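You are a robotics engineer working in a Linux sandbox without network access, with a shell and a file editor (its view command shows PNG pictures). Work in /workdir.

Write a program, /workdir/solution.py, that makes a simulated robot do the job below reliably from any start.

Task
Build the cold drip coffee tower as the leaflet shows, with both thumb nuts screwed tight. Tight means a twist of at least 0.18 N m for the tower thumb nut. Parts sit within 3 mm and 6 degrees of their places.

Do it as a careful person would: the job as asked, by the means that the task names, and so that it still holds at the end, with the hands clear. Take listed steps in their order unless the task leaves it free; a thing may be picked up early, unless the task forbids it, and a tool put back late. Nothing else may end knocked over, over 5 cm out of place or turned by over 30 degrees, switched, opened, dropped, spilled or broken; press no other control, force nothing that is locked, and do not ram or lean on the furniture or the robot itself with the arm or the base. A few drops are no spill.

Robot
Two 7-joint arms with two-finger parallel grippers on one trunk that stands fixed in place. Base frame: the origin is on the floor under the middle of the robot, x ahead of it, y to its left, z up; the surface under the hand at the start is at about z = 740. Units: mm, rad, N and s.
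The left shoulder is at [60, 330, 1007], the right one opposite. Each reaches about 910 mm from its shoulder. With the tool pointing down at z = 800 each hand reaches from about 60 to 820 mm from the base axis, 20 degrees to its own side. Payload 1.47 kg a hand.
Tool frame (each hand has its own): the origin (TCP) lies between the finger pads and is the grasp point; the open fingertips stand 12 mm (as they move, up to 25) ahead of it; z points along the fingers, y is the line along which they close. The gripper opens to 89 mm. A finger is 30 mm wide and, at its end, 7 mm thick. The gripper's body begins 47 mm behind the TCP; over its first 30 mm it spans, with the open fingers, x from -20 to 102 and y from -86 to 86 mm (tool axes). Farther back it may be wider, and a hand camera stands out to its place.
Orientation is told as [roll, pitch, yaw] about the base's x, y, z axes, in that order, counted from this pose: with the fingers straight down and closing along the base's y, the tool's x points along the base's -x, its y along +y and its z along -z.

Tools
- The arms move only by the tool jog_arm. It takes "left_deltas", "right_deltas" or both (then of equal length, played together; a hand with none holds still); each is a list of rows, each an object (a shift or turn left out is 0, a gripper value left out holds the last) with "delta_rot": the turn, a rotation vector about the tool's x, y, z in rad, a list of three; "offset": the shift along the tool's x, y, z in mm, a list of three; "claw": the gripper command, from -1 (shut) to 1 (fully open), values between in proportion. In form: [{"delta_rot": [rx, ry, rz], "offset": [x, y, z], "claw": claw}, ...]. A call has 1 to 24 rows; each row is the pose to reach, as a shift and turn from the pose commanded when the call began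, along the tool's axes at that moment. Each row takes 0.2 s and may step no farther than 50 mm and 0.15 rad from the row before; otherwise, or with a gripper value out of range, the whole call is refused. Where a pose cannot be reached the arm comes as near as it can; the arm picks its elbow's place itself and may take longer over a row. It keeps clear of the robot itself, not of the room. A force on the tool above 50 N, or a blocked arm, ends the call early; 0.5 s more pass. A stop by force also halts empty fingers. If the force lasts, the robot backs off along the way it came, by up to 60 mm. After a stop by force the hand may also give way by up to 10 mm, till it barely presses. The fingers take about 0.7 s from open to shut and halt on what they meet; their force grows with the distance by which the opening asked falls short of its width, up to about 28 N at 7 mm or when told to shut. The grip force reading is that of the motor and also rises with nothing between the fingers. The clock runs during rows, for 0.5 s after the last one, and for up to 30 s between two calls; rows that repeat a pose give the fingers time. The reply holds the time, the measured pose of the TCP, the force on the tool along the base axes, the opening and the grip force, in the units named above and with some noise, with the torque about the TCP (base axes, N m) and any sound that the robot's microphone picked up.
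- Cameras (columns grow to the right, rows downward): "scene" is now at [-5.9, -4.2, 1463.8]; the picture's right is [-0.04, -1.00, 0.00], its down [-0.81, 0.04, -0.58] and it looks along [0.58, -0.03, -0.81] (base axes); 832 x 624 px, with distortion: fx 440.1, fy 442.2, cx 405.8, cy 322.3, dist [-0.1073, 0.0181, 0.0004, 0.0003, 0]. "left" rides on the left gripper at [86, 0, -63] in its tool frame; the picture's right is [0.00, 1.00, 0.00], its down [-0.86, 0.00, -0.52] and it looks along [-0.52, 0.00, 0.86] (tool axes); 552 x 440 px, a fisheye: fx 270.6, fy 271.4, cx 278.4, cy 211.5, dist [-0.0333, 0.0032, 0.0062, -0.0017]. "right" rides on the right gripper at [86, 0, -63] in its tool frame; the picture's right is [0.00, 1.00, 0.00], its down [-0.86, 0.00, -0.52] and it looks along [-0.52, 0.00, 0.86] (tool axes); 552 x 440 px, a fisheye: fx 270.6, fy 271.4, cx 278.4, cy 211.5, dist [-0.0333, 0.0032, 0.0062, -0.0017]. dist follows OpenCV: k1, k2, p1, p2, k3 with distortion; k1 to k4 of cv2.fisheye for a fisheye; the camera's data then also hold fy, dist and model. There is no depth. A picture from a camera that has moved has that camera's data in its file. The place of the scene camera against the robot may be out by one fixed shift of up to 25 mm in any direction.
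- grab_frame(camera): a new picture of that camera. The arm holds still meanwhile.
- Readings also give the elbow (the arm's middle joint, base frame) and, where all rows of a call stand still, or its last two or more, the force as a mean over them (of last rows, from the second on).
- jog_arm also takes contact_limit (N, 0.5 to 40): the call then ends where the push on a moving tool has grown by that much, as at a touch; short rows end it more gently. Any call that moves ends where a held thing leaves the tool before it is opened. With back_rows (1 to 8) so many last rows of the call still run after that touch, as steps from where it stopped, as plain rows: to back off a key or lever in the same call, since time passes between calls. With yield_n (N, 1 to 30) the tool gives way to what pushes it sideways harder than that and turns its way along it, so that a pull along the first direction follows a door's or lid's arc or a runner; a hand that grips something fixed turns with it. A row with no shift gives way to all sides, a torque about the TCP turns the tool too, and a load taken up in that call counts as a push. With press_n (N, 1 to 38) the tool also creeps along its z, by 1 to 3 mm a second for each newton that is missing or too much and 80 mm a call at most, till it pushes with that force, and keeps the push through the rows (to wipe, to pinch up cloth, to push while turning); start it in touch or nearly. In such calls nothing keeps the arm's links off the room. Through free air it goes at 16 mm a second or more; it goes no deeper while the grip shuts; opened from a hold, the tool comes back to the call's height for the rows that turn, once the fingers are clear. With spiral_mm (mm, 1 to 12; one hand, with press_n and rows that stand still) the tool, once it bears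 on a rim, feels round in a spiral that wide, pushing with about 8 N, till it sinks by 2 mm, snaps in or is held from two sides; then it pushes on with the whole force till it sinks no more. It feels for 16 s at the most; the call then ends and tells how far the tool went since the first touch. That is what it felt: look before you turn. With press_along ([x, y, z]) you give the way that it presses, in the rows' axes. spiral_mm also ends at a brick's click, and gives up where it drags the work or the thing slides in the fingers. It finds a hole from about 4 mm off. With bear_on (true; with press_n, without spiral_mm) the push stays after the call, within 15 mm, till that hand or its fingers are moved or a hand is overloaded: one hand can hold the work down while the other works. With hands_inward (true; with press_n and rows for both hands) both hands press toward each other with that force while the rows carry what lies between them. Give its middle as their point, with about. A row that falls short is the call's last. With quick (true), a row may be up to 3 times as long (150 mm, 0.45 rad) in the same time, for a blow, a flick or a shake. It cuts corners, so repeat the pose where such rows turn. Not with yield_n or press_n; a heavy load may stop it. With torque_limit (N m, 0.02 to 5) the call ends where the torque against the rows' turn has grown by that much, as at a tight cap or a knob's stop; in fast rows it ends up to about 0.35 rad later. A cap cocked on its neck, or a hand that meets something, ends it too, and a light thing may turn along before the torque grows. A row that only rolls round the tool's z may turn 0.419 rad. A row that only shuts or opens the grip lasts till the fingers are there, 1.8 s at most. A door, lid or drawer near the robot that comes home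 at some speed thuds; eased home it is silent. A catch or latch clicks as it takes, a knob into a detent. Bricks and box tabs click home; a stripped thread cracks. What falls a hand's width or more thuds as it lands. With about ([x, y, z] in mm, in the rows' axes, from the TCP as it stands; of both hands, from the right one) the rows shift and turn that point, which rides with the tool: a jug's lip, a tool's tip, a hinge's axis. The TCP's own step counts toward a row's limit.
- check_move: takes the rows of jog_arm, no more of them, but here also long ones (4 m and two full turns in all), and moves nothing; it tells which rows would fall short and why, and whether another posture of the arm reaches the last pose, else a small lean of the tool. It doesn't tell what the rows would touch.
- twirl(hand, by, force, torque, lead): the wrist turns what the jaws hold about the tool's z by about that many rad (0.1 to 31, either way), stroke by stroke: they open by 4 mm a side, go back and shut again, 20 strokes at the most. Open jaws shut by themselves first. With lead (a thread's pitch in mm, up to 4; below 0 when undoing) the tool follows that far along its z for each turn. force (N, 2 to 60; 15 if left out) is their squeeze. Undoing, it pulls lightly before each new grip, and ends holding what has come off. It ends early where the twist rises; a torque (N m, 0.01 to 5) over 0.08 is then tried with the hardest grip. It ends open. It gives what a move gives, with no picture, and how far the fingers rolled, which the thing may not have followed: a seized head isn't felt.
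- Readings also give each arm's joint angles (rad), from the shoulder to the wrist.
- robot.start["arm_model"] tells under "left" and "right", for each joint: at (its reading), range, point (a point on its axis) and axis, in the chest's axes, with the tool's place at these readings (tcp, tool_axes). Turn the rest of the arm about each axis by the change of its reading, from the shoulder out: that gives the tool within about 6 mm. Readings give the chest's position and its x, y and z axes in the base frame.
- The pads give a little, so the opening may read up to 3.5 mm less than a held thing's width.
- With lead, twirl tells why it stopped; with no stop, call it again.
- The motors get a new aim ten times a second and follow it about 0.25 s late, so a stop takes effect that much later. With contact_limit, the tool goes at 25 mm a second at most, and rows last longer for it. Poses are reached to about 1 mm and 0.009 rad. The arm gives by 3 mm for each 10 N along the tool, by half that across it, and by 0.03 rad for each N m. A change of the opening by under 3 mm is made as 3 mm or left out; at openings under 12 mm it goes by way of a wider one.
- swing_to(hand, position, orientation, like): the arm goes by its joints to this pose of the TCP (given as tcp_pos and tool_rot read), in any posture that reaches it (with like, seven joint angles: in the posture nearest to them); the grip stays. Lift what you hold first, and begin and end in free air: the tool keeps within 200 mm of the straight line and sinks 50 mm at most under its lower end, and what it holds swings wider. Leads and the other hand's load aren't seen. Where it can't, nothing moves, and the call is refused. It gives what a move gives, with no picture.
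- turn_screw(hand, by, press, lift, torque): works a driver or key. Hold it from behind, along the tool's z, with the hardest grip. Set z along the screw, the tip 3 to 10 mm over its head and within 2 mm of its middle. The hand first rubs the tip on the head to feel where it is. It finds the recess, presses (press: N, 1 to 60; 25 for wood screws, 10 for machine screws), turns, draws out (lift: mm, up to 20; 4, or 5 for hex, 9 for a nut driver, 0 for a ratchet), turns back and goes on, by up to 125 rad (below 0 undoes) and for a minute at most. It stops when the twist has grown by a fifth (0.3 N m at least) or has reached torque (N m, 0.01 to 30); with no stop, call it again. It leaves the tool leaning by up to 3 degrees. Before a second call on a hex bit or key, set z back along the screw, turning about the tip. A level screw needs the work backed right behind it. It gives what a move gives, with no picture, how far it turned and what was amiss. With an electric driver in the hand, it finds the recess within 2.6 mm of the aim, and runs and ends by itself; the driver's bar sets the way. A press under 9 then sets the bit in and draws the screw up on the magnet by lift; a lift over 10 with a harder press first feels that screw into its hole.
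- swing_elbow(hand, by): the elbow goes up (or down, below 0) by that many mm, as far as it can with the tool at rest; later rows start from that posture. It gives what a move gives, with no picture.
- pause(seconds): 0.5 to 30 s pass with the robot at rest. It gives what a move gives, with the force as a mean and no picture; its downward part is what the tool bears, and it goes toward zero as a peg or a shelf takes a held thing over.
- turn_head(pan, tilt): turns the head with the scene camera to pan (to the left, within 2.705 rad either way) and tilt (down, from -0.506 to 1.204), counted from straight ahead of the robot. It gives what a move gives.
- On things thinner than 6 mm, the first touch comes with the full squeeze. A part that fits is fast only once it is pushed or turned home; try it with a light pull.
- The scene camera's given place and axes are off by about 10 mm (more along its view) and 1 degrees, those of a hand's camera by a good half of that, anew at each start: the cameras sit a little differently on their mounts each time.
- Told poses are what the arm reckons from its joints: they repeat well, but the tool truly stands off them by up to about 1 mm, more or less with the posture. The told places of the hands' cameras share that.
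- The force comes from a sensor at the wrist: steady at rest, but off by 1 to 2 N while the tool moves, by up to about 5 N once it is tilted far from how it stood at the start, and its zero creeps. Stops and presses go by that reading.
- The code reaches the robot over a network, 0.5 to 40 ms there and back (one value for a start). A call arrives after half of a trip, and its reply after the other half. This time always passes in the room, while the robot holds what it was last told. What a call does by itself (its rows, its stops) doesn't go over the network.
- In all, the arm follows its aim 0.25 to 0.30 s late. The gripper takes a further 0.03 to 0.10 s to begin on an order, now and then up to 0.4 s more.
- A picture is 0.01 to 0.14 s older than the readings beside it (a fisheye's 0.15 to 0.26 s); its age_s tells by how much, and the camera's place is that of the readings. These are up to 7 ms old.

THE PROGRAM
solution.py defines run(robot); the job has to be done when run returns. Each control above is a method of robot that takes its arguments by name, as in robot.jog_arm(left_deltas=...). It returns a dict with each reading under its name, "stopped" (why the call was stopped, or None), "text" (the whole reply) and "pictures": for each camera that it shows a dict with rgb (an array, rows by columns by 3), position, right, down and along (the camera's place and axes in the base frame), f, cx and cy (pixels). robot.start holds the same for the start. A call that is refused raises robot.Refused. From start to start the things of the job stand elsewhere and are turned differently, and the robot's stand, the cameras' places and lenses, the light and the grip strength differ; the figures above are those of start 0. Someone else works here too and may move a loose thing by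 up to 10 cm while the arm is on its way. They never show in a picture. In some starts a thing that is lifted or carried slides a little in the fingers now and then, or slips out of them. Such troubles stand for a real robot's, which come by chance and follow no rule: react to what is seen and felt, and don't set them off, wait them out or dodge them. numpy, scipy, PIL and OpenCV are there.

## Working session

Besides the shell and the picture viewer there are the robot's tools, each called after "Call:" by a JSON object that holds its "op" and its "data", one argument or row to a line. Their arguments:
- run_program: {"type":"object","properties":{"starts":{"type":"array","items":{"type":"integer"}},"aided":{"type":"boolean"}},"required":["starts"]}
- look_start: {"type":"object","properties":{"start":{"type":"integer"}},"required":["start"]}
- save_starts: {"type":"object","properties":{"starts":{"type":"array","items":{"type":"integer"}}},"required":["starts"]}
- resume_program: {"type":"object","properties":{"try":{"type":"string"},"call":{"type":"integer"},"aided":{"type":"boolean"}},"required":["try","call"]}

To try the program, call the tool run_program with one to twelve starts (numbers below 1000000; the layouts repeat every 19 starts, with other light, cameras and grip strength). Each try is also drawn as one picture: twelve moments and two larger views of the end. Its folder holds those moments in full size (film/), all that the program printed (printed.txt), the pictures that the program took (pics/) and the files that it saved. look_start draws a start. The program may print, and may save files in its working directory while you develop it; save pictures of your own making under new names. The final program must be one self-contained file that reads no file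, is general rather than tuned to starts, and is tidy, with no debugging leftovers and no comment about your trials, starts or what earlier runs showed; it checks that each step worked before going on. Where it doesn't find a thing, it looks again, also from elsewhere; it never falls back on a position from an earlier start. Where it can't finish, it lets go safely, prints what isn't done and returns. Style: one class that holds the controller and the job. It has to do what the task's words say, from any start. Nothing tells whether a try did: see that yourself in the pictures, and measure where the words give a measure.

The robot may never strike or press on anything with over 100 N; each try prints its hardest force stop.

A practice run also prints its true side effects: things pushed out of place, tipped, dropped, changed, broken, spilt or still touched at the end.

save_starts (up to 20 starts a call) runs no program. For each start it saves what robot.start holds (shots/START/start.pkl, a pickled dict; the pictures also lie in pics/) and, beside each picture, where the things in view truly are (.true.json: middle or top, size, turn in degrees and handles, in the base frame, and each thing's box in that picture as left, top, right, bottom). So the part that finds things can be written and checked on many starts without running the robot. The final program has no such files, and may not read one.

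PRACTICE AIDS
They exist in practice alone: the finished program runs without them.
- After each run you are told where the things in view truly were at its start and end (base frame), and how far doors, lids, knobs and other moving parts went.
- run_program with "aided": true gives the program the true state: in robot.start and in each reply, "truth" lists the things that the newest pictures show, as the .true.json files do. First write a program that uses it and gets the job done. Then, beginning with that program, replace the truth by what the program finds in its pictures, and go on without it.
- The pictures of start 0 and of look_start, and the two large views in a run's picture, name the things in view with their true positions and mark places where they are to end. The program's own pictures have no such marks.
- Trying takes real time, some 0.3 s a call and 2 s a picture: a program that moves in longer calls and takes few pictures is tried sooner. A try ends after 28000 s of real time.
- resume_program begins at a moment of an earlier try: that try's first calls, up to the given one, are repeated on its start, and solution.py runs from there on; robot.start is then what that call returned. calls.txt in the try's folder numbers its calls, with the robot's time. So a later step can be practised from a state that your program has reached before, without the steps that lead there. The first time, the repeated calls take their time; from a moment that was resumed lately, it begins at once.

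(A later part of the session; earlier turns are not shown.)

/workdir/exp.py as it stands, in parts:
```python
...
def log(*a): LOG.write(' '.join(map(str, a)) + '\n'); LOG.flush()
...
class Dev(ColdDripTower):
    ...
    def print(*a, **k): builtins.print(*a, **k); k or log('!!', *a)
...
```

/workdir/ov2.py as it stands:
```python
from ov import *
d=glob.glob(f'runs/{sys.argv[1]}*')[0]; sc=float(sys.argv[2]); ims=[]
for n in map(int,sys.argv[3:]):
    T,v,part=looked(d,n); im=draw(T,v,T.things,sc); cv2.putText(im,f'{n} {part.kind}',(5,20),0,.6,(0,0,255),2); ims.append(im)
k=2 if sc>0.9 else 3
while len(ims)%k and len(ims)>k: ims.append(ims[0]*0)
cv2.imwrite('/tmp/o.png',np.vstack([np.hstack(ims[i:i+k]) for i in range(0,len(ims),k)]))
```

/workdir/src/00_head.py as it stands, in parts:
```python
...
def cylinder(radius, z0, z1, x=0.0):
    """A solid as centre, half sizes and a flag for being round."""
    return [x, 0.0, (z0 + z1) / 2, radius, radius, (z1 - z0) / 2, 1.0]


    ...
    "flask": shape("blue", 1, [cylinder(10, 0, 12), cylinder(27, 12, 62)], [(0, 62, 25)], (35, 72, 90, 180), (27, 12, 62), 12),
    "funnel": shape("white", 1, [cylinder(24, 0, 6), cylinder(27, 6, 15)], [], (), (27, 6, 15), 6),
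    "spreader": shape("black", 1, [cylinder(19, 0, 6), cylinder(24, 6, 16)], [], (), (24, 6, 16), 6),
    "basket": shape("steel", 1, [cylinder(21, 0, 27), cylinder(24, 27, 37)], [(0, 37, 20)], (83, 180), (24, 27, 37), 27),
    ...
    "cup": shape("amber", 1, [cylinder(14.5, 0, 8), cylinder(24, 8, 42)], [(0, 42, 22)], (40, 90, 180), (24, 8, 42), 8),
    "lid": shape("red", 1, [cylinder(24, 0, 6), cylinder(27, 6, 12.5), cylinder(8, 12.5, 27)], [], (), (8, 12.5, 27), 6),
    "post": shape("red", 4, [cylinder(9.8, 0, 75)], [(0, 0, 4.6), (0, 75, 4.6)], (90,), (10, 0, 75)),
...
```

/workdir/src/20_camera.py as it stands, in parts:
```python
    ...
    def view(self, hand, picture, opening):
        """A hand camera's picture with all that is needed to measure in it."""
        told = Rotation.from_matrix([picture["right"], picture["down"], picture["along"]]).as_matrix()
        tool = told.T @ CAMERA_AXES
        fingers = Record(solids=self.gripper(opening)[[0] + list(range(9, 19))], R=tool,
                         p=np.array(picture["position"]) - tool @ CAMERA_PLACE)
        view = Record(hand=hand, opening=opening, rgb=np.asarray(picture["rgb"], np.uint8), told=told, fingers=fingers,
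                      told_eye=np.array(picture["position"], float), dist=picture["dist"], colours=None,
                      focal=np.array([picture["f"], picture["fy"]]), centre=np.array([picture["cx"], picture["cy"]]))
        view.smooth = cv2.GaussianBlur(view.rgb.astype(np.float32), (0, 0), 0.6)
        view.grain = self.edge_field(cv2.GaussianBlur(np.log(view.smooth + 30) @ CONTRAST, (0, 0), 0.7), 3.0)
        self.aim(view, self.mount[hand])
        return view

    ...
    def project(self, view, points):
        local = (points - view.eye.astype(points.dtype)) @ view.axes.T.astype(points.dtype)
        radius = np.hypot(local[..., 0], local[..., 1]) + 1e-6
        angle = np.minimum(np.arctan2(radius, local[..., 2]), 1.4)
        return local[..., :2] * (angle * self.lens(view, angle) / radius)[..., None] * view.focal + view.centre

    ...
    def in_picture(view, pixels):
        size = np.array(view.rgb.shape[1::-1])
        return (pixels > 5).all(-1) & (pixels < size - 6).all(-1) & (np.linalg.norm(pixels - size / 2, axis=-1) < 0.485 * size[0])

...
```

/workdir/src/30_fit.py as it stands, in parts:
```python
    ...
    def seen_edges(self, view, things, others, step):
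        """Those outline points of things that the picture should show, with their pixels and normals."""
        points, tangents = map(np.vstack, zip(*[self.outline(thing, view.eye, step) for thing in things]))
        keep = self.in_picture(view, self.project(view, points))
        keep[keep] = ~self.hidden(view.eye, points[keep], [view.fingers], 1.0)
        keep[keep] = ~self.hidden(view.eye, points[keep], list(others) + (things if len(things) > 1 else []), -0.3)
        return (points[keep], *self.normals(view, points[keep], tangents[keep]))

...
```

View /workdir/runs/019_start1/film.png

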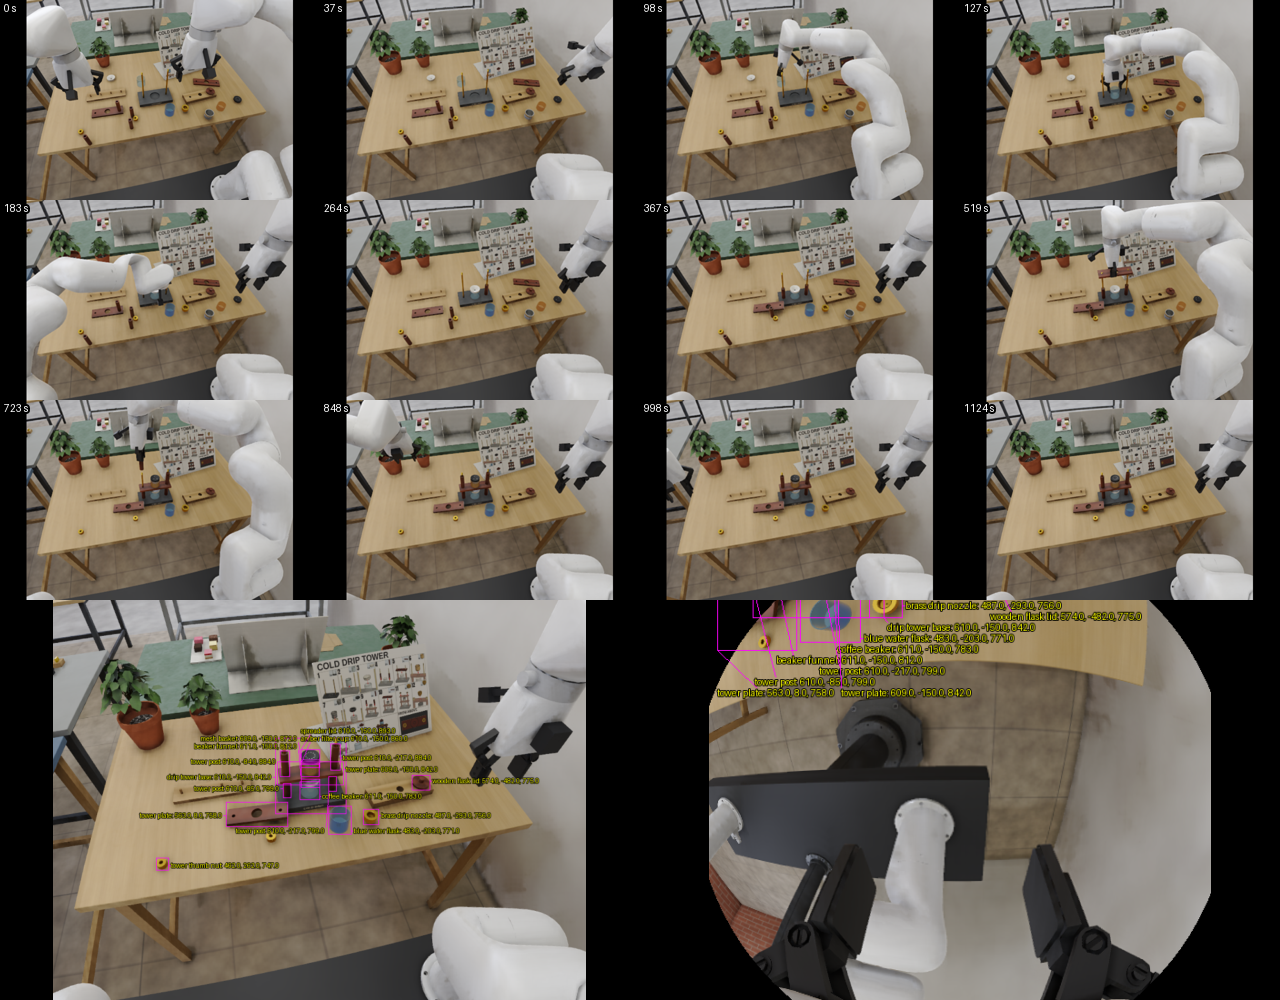

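```bash
cd /workdir; cat > stat.py.txt <<'E'
E
rm stat.py.txt; cat > st.py <<'E'
import sys,glob,re,numpy as np
for d in sorted(glob.glob(f'runs/{sys.argv[1]}_*')):
    L=open(d+'/log.txt').read().split('\n'); out=[]; cur=None
    for l in L:
        if l.startswith('pick'):
            w=l.split(); cur=dict(n=w[2].split('[')[0][:4]+':'+w[1][0]+re.search(r'tilt (\S+)',l)[1],sinks=0,x=''); out.append(cur)
        elif cur is None: continue
        elif l.startswith('  sink'): cur['sinks']+=1
        elif l.startswith('  load'):
            c=np.array(re.search(r'change \[(.*)\]',l)[1].split(),float)
            if np.abs(c).max()>1.8: cur['x']+=f' slid{c.tolist()}'
        elif l.startswith('  sits') or l.startswith('  confirm') or l.startswith('  fit_tower'):
            s=float(re.search(r' s(\S+)',l[10:])[1])
            if s<.4: cur['x']+=f' {l.split()[0][:4]}{s}'
        elif l.startswith('!!'): cur['x']+=' !!'+l[12:42]
    print(d[5:],L[-2][:10],' '.join(c['n']+(f"*{c['sinks']}" if c['sinks']>4 else '')+(f"<{c['x'].strip()}>" if c['x'] else '') for c in out))
E
python st.py 019
```

```text
019_start1 real 1360. beak:r12*5<slid[0.1, 0.3, -12.2] slid[-0.4, 0.1, 12.0]> funn:l35 post:r35 post:r35 plat:r0<!!the plate slipped out of the f sits0.12> plat:r0<!!the plate slipped out of the f sits0.12> plat:r0<fit_0.27 fit_0.32> cup:r0<slid[-2.4, -0.3, 0.3]> bask:r0 spre:r0 post:r0 post:r0 plat:r0<conf0.3 !!the plate is no longer where i> plat:r0<conf0.29 !!the plate is no longer where i> plat:r0<conf0.27 !!the plate is no longer where i> plat:r0<conf0.26 !!the plate is no longer where i> plat:r0<conf0.28 !!the plate is no longer where i> plat:r0<conf0.26 !!the plate is no longer where i !! in: plate, nut, nut, nozzle,>
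019_start11 real 1624. beak:l0 funn:l0 post:l35 post:l35 plat:l0<fit_0.29 fit_0.35> cup:l0<conf0.33 !!the cup is no longer where it> cup:l0 bask:r0 spre:r0 post:r0 post:l45<!!a move was stopped: stopped in> post:l45 plat:r0<fit_0.15 !!the tower is no longer where i slid[-3.6, 1.6, 0.1]> plat:r0<fit_0.19 !!the tower is no longer where i> plat:r0*5<fit_0.3 fit_0.34> nut:l0 nut:l12 nut:l0 nozz:r0 flas:l0 lid:l0<!! is built and both nuts are ti>
019_start14 real 1106. beak:l0<!!the fingers missed the beaker sits0.13> beak:l0 funn:l-12 post:l35 post:l35 plat:l0<fit_0.16 !!the tower is no longer where i> plat:l0<fit_0.14 !!the tower is no longer where i> plat:l0<fit_0.15 !!the tower is no longer where i> plat:l0<fit_0.15 !!the tower is no longer where i> plat:l0<fit_0.18 !!the tower is no longer where i> plat:l0<fit_0.16 !!the tower is no longer where i !! in: plate, cup, basket, sprea>
019_start3 real 1341. nozz:l0 beak:l0 funn:l0 post:l35 post:l35 plat:r0<fit_0.34> cup:l0 bask:r0 spre:r0 post:l0*8 post:l12 plat:l0<fit_0.23 !!the tower is no longer where i> plat:l0<fit_0.27 fit_0.34> nut:r0 nut:l0 nozz:l0 flas:r0 lid:r0<!! is built and both nuts are ti>
```

```bash
cd /workdir; awk '/== beaker/,/== funnel/' runs/019_start1/log.txt | grep -vE '^   #.*(jog|swing|check)' | cut -c1-120; awk '/== cup/,/== basket/' runs/019_start1/log.txt | grep -E 'pic|gauge|load' | cut -c1-120; grep -B3 -A1 'change \[-3.6' runs/019_start11/log.txt | cut -c1-120; awk '/== post 107 -66/,/== post 107 66/' runs/019_start3/log.txt | grep -E 'gauge|load|sink|seat|sits|pic' | cut -c1-100
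```

```text
== beaker 16 0 call 40 real 124
pick right beaker[741.4 -90.1 740. ]t0.0 tilt 12 grasp [ 1.3  0.  56.7] open 72 pick [737.33 -99.79 795.71   1.18   0.21
   #44 pic right no.17
  confirm beaker[741.2 -90.  740.1]t0.0 s0.60 n126
   #50 pic right no.18
  gauge beaker[ 611.2 -151.3  884.5]t0.3 s0.58 n112
  gauge beaker[ 610.5 -151.3  884.4]t0.1 s0.54 n112
  load [ 0.6  0.3 56.4] change [-0.4  0.3 -0.7]
  fit_tower base[ 610.1 -150.5  740. ]t0.0 s0.78 n417
  seat [ 610.1 -150.5  756. ] yaw 1.571
   #53 pic right no.19
  gauge beaker[ 608.7 -151.3  769.1]t0.6 s0.48 n108
  gauge beaker[ 611.5 -151.4  780.9]t12.0 s0.74 n106
  load [ 0.7  0.6 44.1] change [  0.1   0.3 -12.2]
  fit_tower base[ 610.2 -150.7  740. ]t0.0 s0.66 n628
  seat [ 610.2 -150.7  756. ] yaw 1.570
   #55 pic right no.20
  gauge beaker[ 611.4 -150.1  772.6]t0.1 s0.05 n106
  gauge beaker[ 605.7 -150.1  761.7]t11.8 s0.53 n91
  load [ 0.3  0.7 56.2] change [-0.4  0.1 12. ]
  fit_tower base[ 610.3 -150.8  740. ]t0.0 s0.64 n871
  seat [ 610.3 -150.7  756. ] yaw 1.570
   #57 pic right no.21
  gauge beaker[ 609.9 -150.6  766.1]t0.1 s0.45 n110
  gauge beaker[ 610.2 -150.6  766.5]t0.5 s0.44 n111
  load [ 0.3  0.5 56. ] change [-0.1 -0.2 -0.2]
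  fit_tower base[ 610.3 -150.8  740. ]t0.0 s0.63 n1106
  seat [ 610.4 -150.8  756. ] yaw 1.571
  sink to 753.5 -> [ 611.  -150.8  760.1] True
  sink to 753.5 -> [ 611.1 -150.7  760.1] True
  sink to 753.5 -> [ 611.8 -150.9  762.3] True
  sink to 753.5 -> [ 611.2 -149.7  762.3] True
  sink to 753.5 -> [ 610.1 -150.4  756.7] True
   #69 pic right no.22
  sits beaker[ 610.7 -150.9  756.4]t0.2 s0.53 n105
== funnel 65 0 call 71 real 223
pick right cup[ 457.5 -496.3  740. ]t0.0 tilt 0 grasp [ 0.   0.  45.5] open 66 pick [ 457.5  -496.34  785.45    2.16   -
   #276 pic right no.77
   #282 pic right no.78
  gauge cup[ 610.9 -149.9  963.2]t0.1 s0.39 n91
  gauge cup[ 609.7 -147.9  962.2]t0.3 s0.58 n91
  load [-2.  -0.3 46.4] change [-2.4 -0.3  0.3]
   #285 pic right no.79
  gauge cup[ 609.8 -150.7  855.1]t0.3 s0.54 n91
  gauge cup[ 609.8 -150.6  855. ]t0.3 s0.53 n91
  load [-1.8  0.1 46.3] change [ 0.2  0.4 -0.1]
   #290 pic right no.80
   #375 pic right no.101
  gauge plate[618.7 -79.5 811.7]t0.4 s0.35 n156
  gauge plate[618.3 -76.2 810.3]t0.4 s0.73 n155
  load [-2.7  0.2 24. ] change [-3.6  1.6  0.1]
   #376 jog_arm r t748 [620.0, -83.3, 828.8] [0.0, -0.004, 1.571] F[-0.4, -0.1, -1.1] w51.9   q[0.527, 0.625, -0.141, 1.
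pick left post[582.5 142.3 740. ]t0.0 tilt 0 grasp [ 0.   0.  80.8] open 38 pick [582.48 142.25 820.
   #292 pic left no.73
   #299 pic left no.74
   #301 pic left no.75
  gauge post[495.8 -13.5 964.9]t0.0 s0.60 n49
  gauge post[495.6 -13.4 964.7]t0.1 s0.61 n49
  load [-0.8 -0.2 81.2] change [-0.5 -0.2  0. ]
  seat [494.5 -14.1 847. ] yaw 0.175
   #303 pic left no.76
  gauge post[493.9 -14.  951.5]t0.1 s0.60 n49
  gauge post[491.1 -12.5 945.6]t3.1 s0.53 n50
  load [-1.1  0.1 81.4] change [-0.3  0.4  0.1]
  seat [494.4 -14.  847. ] yaw 0.175
  sink to 930.4 -> [494.6 -14.  941. ] True
  sink to 920.0 -> [494.6 -13.9 940.9] True
  sink to 923.3 -> [494.7 -14.  940.9] True
  sink to 923.3 -> [494.6 -13.7 940.8] True
  sink to 924.1 -> [494.7 -13.6 940.8] True
  sink to 923.2 -> [494.2 -13.8 923. ] False
  sink to 854.0 -> [494.1 -13.9 854.3] False
  sink to 844.5 -> [494.1 -14.  845.6] False
   #319 pic left no.77
  sits post[494.1 -13.7 846.6]t0.8 s0.61 n58
```

```bash
cd /workdir
python - <<'E'
def edit(f,*pairs):
    s=open(f).read()
    for a,b in pairs:
        if isinstance(a,tuple): a=s[s.index(a[0]):s.index(a[1])] if a[1] else s[s.index(a[0]):]
        assert s.count(a)==1,(f,s.count(a),a[:70])
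        s=s.replace(a,b)
    open(f,'w').write(s)
open('ed.py','w').write('''def edit(f,*pairs):
    f='/workdir/'+f; s=open(f).read()
    for a,b in pairs:
        if isinstance(a,tuple):
            i=s.index(a[0]); a=s[i:s.index(a[1],i)] if a[1] else s[i:]
        assert s.count(a)==1,(f,s.count(a),a[:70])
        s=s.replace(a,b)
    open(f,'w').write(s)
''')
from ed import edit
edit('src/00_head.py',
 ('cylinder(27, 6, 15)], [], (), (27, 6, 15), 6)','cylinder(27, 6, 15)], [], (180,), (27, 6, 15), 6)'),
 ('cylinder(24, 6, 16)], [], (), (24, 6, 16), 6)','cylinder(24, 6, 16)], [], (180,), (24, 6, 16), 6)'),
 ('cylinder(8, 12.5, 27)], [], (), (8, 12.5, 27), 6)','cylinder(8, 12.5, 27)], [], (143, 180), (8, 12.5, 27), 6)'))
edit('src/20_camera.py',("dist=picture[\"dist\"], colours=None,","dist=picture[\"dist\"], colours=None, carried=[],"))
edit('src/30_fit.py',
 ("        keep = self.in_picture(view, self.project(view, points))\n",
  "        others = list(others) + [body for body in view.carried if body.of not in things]\n        keep = self.in_picture(view, self.project(view, points))\n"))
E
grep -n "carried" src/*.py
```

```text
src/20_camera.py:10:                      told_eye=np.array(picture["position"], float), dist=picture["dist"], colours=None, carried=[],
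src/30_fit.py:6:        others = list(others) + [body for body in view.carried if body.of not in things]
src/40_arm.py:110:            carried = self.skin(load.thing.solids, 9.0) @ load.R.T + load.p
src/40_arm.py:111:            points, zone = np.vstack([points, carried]), np.r_[zone, np.zeros(len(carried))]
```

```bash
cd /workdir; ls; wc -l src/*.py exp.py
```

```text
__pycache__
build.sh
cam0.py
dev.py
dump.py
e1.py
e2.py
e3.py
e4.py
e5.py
ed.py
exp.py
geom_chamfer.txt
good_018.py
kin.py
lib0.py
mont.py
ov.py
ov2.py
pics
runs
shots
solution.py
src
st.py
start0
t1.py
t10.py
t11.py
t12.py
t13.py
t14.py
t15.py
t16.py
t17.py
t18.py
t2.py
t20.py
t21.py
t22.py
t3.py
t4.py
t5.py
t6.py
t7.py
t8.py
t9.py
vis0.py
  126 src/00_head.py
  130 src/10_geom.py
  172 src/20_camera.py
   64 src/30_fit.py
  201 src/35_find.py
  220 src/40_arm.py
  189 src/50_plan.py
  144 src/55_track.py
  284 src/60_job.py
    5 src/99_tail.py
   80 exp.py
 1615 total
```

```bash
cd /workdir; cat src/00_head.py src/10_geom.py
```

```text
"""Builds the cold drip coffee tower in the order of its leaflet.

The hand cameras are calibrated on a survey of the table. Every part is then found by its colour
and outline, gripped in a way that suits both its spot and its seat, measured in the hand, and
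lowered into the seat under a force limit. Units: mm, rad, N.
"""
import heapq
import itertools

import cv2
import numpy as np
from scipy import ndimage
from scipy.optimize import least_squares
from scipy.spatial import ConvexHull
from scipy.spatial.transform import Rotation

Record = type("Record", (), {"__init__": lambda self, **fields: vars(self).update(fields)})
UP = np.array([0.0, 0.0, 1.0])
SIDE = {"left": 1, "right": -1}
TOOL_DOWN = np.diag([-1.0, 1.0, -1.0])
CAMERA_PLACE = np.array([86.1, 0.0, -62.7])
CAMERA_AXES = Rotation.from_matrix([[0, 1, 0], [-0.8553, 0, -0.5182], [-0.5182, 0, 0.8553]]).as_matrix()
AREA = np.array([[200.0, -760.0], [960.0, 700.0]])
VOXEL, LAYERS = 4.0, 26
CLUTTER_LOW, CLUTTER_STEP = np.array([460.0, -840.0, 20.0]), 10.0
ROD_X, ROD_TOP, SLAB = 66.0, 204.0, 22.0


def cylinder(radius, z0, z1, x=0.0):
    """A solid as centre, half sizes and a flag for being round."""
    return [x, 0.0, (z0 + z1) / 2, radius, radius, (z1 - z0) / 2, 1.0]


def box(x0, x1, y0, y1, z0, z1):
    return [(x0 + x1) / 2, (y0 + y1) / 2, (z0 + z1) / 2, abs(x1 - x0) / 2, abs(y1 - y0) / 2, abs(z1 - z0) / 2, 0.0]


def shape(colour, count, solids, holes=(), rests=(), band=None, plug=0.0):
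    """A kind of thing, with its origin under its middle.

    holes: rims as (x, z, radius). rests: tilts in degrees, besides upright, at which it can lie.
    band: radius and heights of the wall that the fingers take. plug: how deep it enters its seat.
    """
    solids = np.array(solids)
    return Record(colour=colour, count=count, solids=solids, holes=holes, rests=rests, band=band, plug=plug,
                  height=(solids[:, 2] + solids[:, 5]).max(), radius=np.hypot(solids[:, 3], solids[:, 4] * (1 - solids[:, 6])).max())


SHAPES = {
    "base": shape("slate", 1, [box(-95, 95, -50, 50, 0, SLAB)] + [cylinder(3.9, SLAB, ROD_TOP, x) for x in (-ROD_X, ROD_X)],
                  [(0, SLAB, 28)]),
    "plate": shape("red", 2, [box(-85, 85, -26, 26, 0, 10)], [(-ROD_X, 10, 4.7), (0, 10, 15.5), (ROD_X, 10, 4.7)], band=(26, 0, 10)),
    "block": shape("table", 1, [box(-100, 100, -30, 30, 0, 22)], [(-65, 22, 6), (0, 22, 10.5)]),
    "rack": shape("table", 1, [box(-115, 115, -30, 30, 0, 12)] + [cylinder(4, 12, 32, x) for x in (-90, -30, 30, 90)]),
    "flask": shape("blue", 1, [cylinder(10, 0, 12), cylinder(27, 12, 62)], [(0, 62, 25)], (35, 72, 90, 180), (27, 12, 62), 12),
    "funnel": shape("white", 1, [cylinder(24, 0, 6), cylinder(27, 6, 15)], [], (180,), (27, 6, 15), 6),
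    "spreader": shape("black", 1, [cylinder(19, 0, 6), cylinder(24, 6, 16)], [], (180,), (24, 6, 16), 6),
    "basket": shape("steel", 1, [cylinder(21, 0, 27), cylinder(24, 27, 37)], [(0, 37, 20)], (83, 180), (24, 27, 37), 27),
    "beaker": shape("glass", 1, [cylinder(27, 0, 55)], [(0, 55, 25)], (90,), (27, 0, 55), 6),
    "nozzle": shape("brass", 1, [cylinder(3.3, 0, 9), cylinder(14.5, 9, 18), cylinder(19, 18, 33)], [(0, 33, 11)],
                    (40, 64, 90, 180), (19, 18, 33), 9),
    "nut": shape("brass", 2, [cylinder(12.8, 0, 14)], [(0, 14, 4.6)], (90,), (13, 0, 14)),
    "cup": shape("amber", 1, [cylinder(14.5, 0, 8), cylinder(24, 8, 42)], [(0, 42, 22)], (40, 90, 180), (24, 8, 42), 8),
    "lid": shape("red", 1, [cylinder(24, 0, 6), cylinder(27, 6, 12.5), cylinder(8, 12.5, 27)], [], (143, 180), (8, 12.5, 27), 6),
    "post": shape("red", 4, [cylinder(9.8, 0, 75)], [(0, 0, 4.6), (0, 75, 4.6)], (90,), (10, 0, 75)),
}
REVERSIBLE = ("plate", "post", "nut")

# Colours as (log red/green, log green/blue, log green) less those of the table top.
# Each entry is a stretch from one such colour to another, and the spread around it.
COLOURS = {
    "table": [((-0.02, -0.10, 0.12), (0.07, 0.17, -0.55), (0.018, 0.035, 0.10))],
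    "red": [((0.13, -0.21, -0.45), (0.45, -0.03, -1.00), (0.05, 0.06, 0.20)),
            ((0.30, 0.15, -0.80), (0.54, 0.17, -1.55), (0.07, 0.08, 0.22))],
    "brass": [((0.02, 0.58, 0.05), (0.30, 1.30, -0.90), (0.07, 0.17, 0.28))],
    "amber": [((0.09, 0.11, -0.13), (0.27, 0.46, -0.46), (0.025, 0.06, 0.08)),
              ((0.02, -0.12, 0.03), (0.09, 0.10, -0.13), (0.015, 0.04, 0.07))],
    "blue": [((-0.24, -0.35, -0.05), (-0.48, -0.58, -0.50), (0.06, 0.08, 0.16))],
    "glass": [((-0.08, -0.11, 0.02), (-0.19, -0.20, -0.10), (0.017, 0.04, 0.08))],
    "white": [((-0.11, -0.21, 0.17), (-0.125, -0.26, 0.34), (0.015, 0.03, 0.07))],
    "steel": [((-0.13, -0.27, 0.10), (-0.12, -0.23, -0.60), (0.02, 0.04, 0.10))],
    "slate": [((-0.17, -0.32, -0.40), (-0.16, -0.28, -0.70), (0.017, 0.035, 0.10))],
    "black": [((-0.15, -0.30, -0.80), (-0.14, -0.28, -1.25), (0.022, 0.04, 0.12))],
}
# From log red, green and blue to brightness and two hues, weighted so that shading counts less than colour.
CONTRAST = np.float32([[40, 270, 135], [40, -270, 135], [40, 0, -270]])
COLOUR_INDEX = {name: i for i, name in enumerate(COLOURS)}


# The steps of the leaflet after the base: part, height of its foot above the table, and places along the base.
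STEPS = (("beaker", 16, (0,)), ("funnel", 65, (0,)), ("post", 22, (-ROD_X, ROD_X)), ("plate", 97, (0,)),
         ("cup", 99, (0,)), ("basket", 114, (0,)), ("spreader", 145, (0,)), ("post", 107, (-ROD_X, ROD_X)),
         ("plate", 182, (0,)), ("nut", 192, (-ROD_X, ROD_X)), ("nozzle", 174, (0,)), ("flask", 195, (0,)), ("lid", 251, (0,)))
ON_RODS = ("post", "plate", "nut")
THREAD_PITCH, THREAD_LENGTH, NUT_TORQUE = 1.25, 7.0, 0.25

# Poses of the tool are x, y, z, yaw, tilt and roll. These are the left hand's, with z above the table.
PARK = (300, 400, 360, np.pi, 0, 0)
SURVEY = [(x, y, 320, np.pi + yaw, tilt, 0) for x, y, yaw, tilt in (
    (360, 470, 0, -0.25), (590, 470, 0, -0.45), (480, 300, 1.5, 0), (620, 150, 0, -0.45),
    (470, 200, -1.5, -0.1), (450, 300, -2.7, -0.1), (450, 250, -1.2, -0.5), (360, 120, 0, -0.25))]
FULLY_OPEN, LONGEST_STRETCH = 89.0, 640.0
HOVER, GAP, RELEASE, TOUCH = 70.0, 22.0, 10.0, 4.5
NUT_REACH, TRAIL = 662.0, 124.0
SURVEY_SHIFTS = ((0, 0, 0, 0, 0, 0), (-40, 60, -50, 0.5, 0.2, 0), (20, -50, -70, -0.5, -0.1, 0))
PECKS = [(r * np.cos(a), r * np.sin(a)) for r, n in ((1.1, 6), (2.2, 11)) for a in np.arange(n) * 2 * np.pi / n]


class Trouble(Exception):
    """A step did not work out as planned."""


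class ColdDripTower:
    """The controller and the job."""

    def __init__(self, robot):
        self.robot = robot
        self.reading = robot.start
        self.arms = {hand: self.arm_model(robot.start["arm_model"][hand], robot.start["chest position"]) for hand in SIDE}
        self.mount = {hand: np.zeros(6) for hand in SIDE}
        self.table = 740.0
        self.top = self.clutter = self.load = None
        self.features = np.zeros((0, 3))
        self.things, self.tower, self.doubted = [], [], []
        self.stencils, self.skins = {}, {}

    # ------------------------------------------------------------------ solids

    @staticmethod
    def turn(vector):
        return Rotation.from_rotvec(vector).as_matrix()

    @staticmethod
    def thing(kind, p, R):
        return Record(kind=kind, solids=SHAPES[kind].solids, p=np.array(p, float), R=np.array(R, float))

    @staticmethod
    def yaw(thing):
        return np.arctan2(thing.R[1, 0], thing.R[0, 0])

    @staticmethod
    def middle(thing):
        return thing.p + thing.R[:, 2] * SHAPES[thing.kind].height / 2

    @staticmethod
    def fingertip(opening):
        """How far the fingertips stand ahead of the TCP."""
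        return np.sqrt(55 ** 2 - (opening / 2 - 8.1) ** 2) - 29.2

    @classmethod
    def gripper(cls, opening):
        """The hand as boxes in the tool frame."""
        tip, gap = cls.fingertip(opening), opening / 2
        solids = [box(-24, 33, -53, 53, -80, -47), box(-34, 37, -52, 52, -150, -80), box(-40, 40, -42, 52, -200, -150),
                  box(-58, -34, -17, 17, -121, -83), box(75, 111, -14, 14, -99, -66)]
        solids += [box(x, x + 10, -7, 7, z - 18, z) for x, z in zip((37, 47, 57, 67), (-108, -102, -95, -89))]
        for s in (-1, 1):
            solids += [box(-15, 15, s * gap, s * (gap + 7), tip - 10, tip),
                       box(-15, 15, s * gap, s * (gap + 13), tip - 44, tip - 10),
                       box(-16, 16, s * min(gap, 16 + 0.3 * gap), s * (gap + 19), -47, tip - 43),
                       box(-8, 8, s * (gap + 10), s * (gap + 32), tip - 70, tip - 54),
                       box(-8, 8, s * (gap + 10), s * (gap + 45), tip - 95, tip - 68)]
        return np.array(solids)

    @staticmethod
    def gather(bodies):
        """Centres, axes, half sizes and roundness of all solids of these bodies, in the base frame."""
        if not bodies:
            return np.zeros((0, 3)), np.zeros((0, 3, 3)), np.zeros((0, 3)), np.zeros(0, bool)
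        solids = np.vstack([b.solids for b in bodies])
        return (np.vstack([b.solids[:, :3] @ b.R.T + b.p for b in bodies]),
                np.vstack([np.broadcast_to(b.R, (len(b.solids), 3, 3)) for b in bodies]), solids[:, 3:6], solids[:, 6] > 0)

    @classmethod
    def distance(cls, points, bodies, beyond=60.0):
        """Signed distance of points from the nearest of the bodies, capped at beyond."""
        flat = points.reshape(-1, 3)
        best = np.full(len(flat), beyond)
        low, high = flat.min(0), flat.max(0)
        for centre, axes, half, is_round in zip(*cls.gather(bodies)):
            extent = np.abs(axes) @ half + beyond
            if (centre + extent < low).any() or (centre - extent > high).any():
                continue
            near = np.flatnonzero((np.abs(flat - centre) < extent).all(1))
            q = np.abs((flat[near] - centre) @ axes)
            q = np.c_[np.hypot(q[:, 0], q[:, 1]), q[:, 2]] - half[1:] if is_round else q - half
            best[near] = np.minimum(best[near], np.linalg.norm(np.maximum(q, 0), axis=1) + np.minimum(q.max(1), 0))
        return best.reshape(points.shape[:-1])

    @classmethod
    def hidden(cls, eye, points, bodies, grow):
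        """Which points lie behind one of the bodies, each grown by that much, as seen from the eye."""
        centre, axes, half, is_round = cls.gather(bodies)
        if not len(points) or not len(centre):
            return np.zeros(len(points), bool)
        ray = points.mean(0) - eye
        along = np.clip((centre - eye) @ ray / (ray @ ray), 0, 1)
        spread = np.linalg.norm(points - points.mean(0), axis=1).max() + abs(grow)
        near = np.linalg.norm(eye + along[:, None] * ray - centre, axis=1) < np.linalg.norm(half, axis=1) + spread
        axes, half, is_round = axes[near], half[near, None] + grow, is_round[near, None]
        o = (eye - centre[near])[:, None] @ axes
        d = (points - eye) @ axes + 1e-9
        first, second = (-half - o) / d, (half - o) / d
        enter, leave = np.minimum(first, second).max(2), np.maximum(first, second).min(2)
        a, b = (d[..., :2] ** 2).sum(2), (o * d)[..., :2].sum(2)
        root = np.sqrt(np.maximum(b * b - a * ((o[..., :2] ** 2).sum(2) - half[..., 0] ** 2), 0))
        enter = np.where(is_round, np.maximum(enter, (-b - root) / a), enter)
        leave = np.where(is_round, np.minimum(leave, (-b + root) / a), leave)
        return ((enter < leave) & (enter < 1) & (leave > 0)).any(0)

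    @classmethod
    def skin(cls, solids, step):
        """Points about that far apart on the surfaces of solids."""
        points = []
        for *centre, hx, hy, hz, is_round in solids:
            x, y, z = (np.linspace(-h, h, int(np.ceil(2 * h / step)) + 1) for h in (hx, hy, hz))
            if is_round:
                angle = np.linspace(0, 2 * np.pi, max(8, int(2 * np.pi * hx / step)), endpoint=False)
                grid = np.array([(hx * np.cos(a), hx * np.sin(a), h) for a in angle for h in z])
            else:
                grid = np.array(list(itertools.product(x, y, z)))
                grid = grid[np.isclose(np.abs(grid), [hx, hy, hz]).any(1)]
            points.append(grid + centre)
        points = np.vstack(points)
        return points[cls.distance(points, [Record(solids=solids, p=np.zeros(3), R=np.eye(3))]) > -1]

    @classmethod
    def outline(cls, thing, eye, step):
        """Points and tangents along those edges and flanks of a thing that it shows to the eye."""
        local = thing.R.T @ (eye - thing.p)
        lines, rims = [], list(SHAPES[thing.kind].holes)
        for *centre, hx, hy, hz, is_round in thing.solids:
            centre, half = np.array(centre), np.array([hx, hy, hz])
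            if is_round:
                if hx > 4:
                    rims += [(centre[0], centre[2] + s * hz, hx) for s in (-1, 1)]
                x, y = local[:2] - centre[:2]
                if np.hypot(x, y) > 1.2 * hx:
                    for a in np.arctan2(y, x) + np.array([-1, 1]) * np.arccos(hx / np.hypot(x, y)):
                        lines.append((centre + [hx * np.cos(a), hx * np.sin(a), 0], UP, hz))
            else:
                for axis, s, t in itertools.product(range(3), (-1, 1), (-1, 1)):
                    lines.append((centre + half * np.roll([0, s, t], axis), np.eye(3)[axis], half[axis]))
        points, tangents = [], []
        for centre, direction, half in lines:
            n = max(1, int(2 * half / step))
            points.append(centre + np.outer((np.arange(n) + 0.5) / n * 2 - 1, direction) * max(half - 1.5, 0))
            tangents.append(np.tile(direction, (n, 1)))
        for x, z, radius in rims:
            a = np.linspace(0, 2 * np.pi, max(12, int(2 * np.pi * radius / step)), endpoint=False)
            points.append(np.c_[x + radius * np.cos(a), radius * np.sin(a), np.full(len(a), z)])
            tangents.append(np.c_[-np.sin(a), np.cos(a), 0 * a])
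        points, tangents = np.vstack(points) @ thing.R.T + thing.p, np.vstack(tangents) @ thing.R.T
        shown = ~cls.hidden(eye, points, [thing], -0.2)
        return points[shown], tangents[shown]
```

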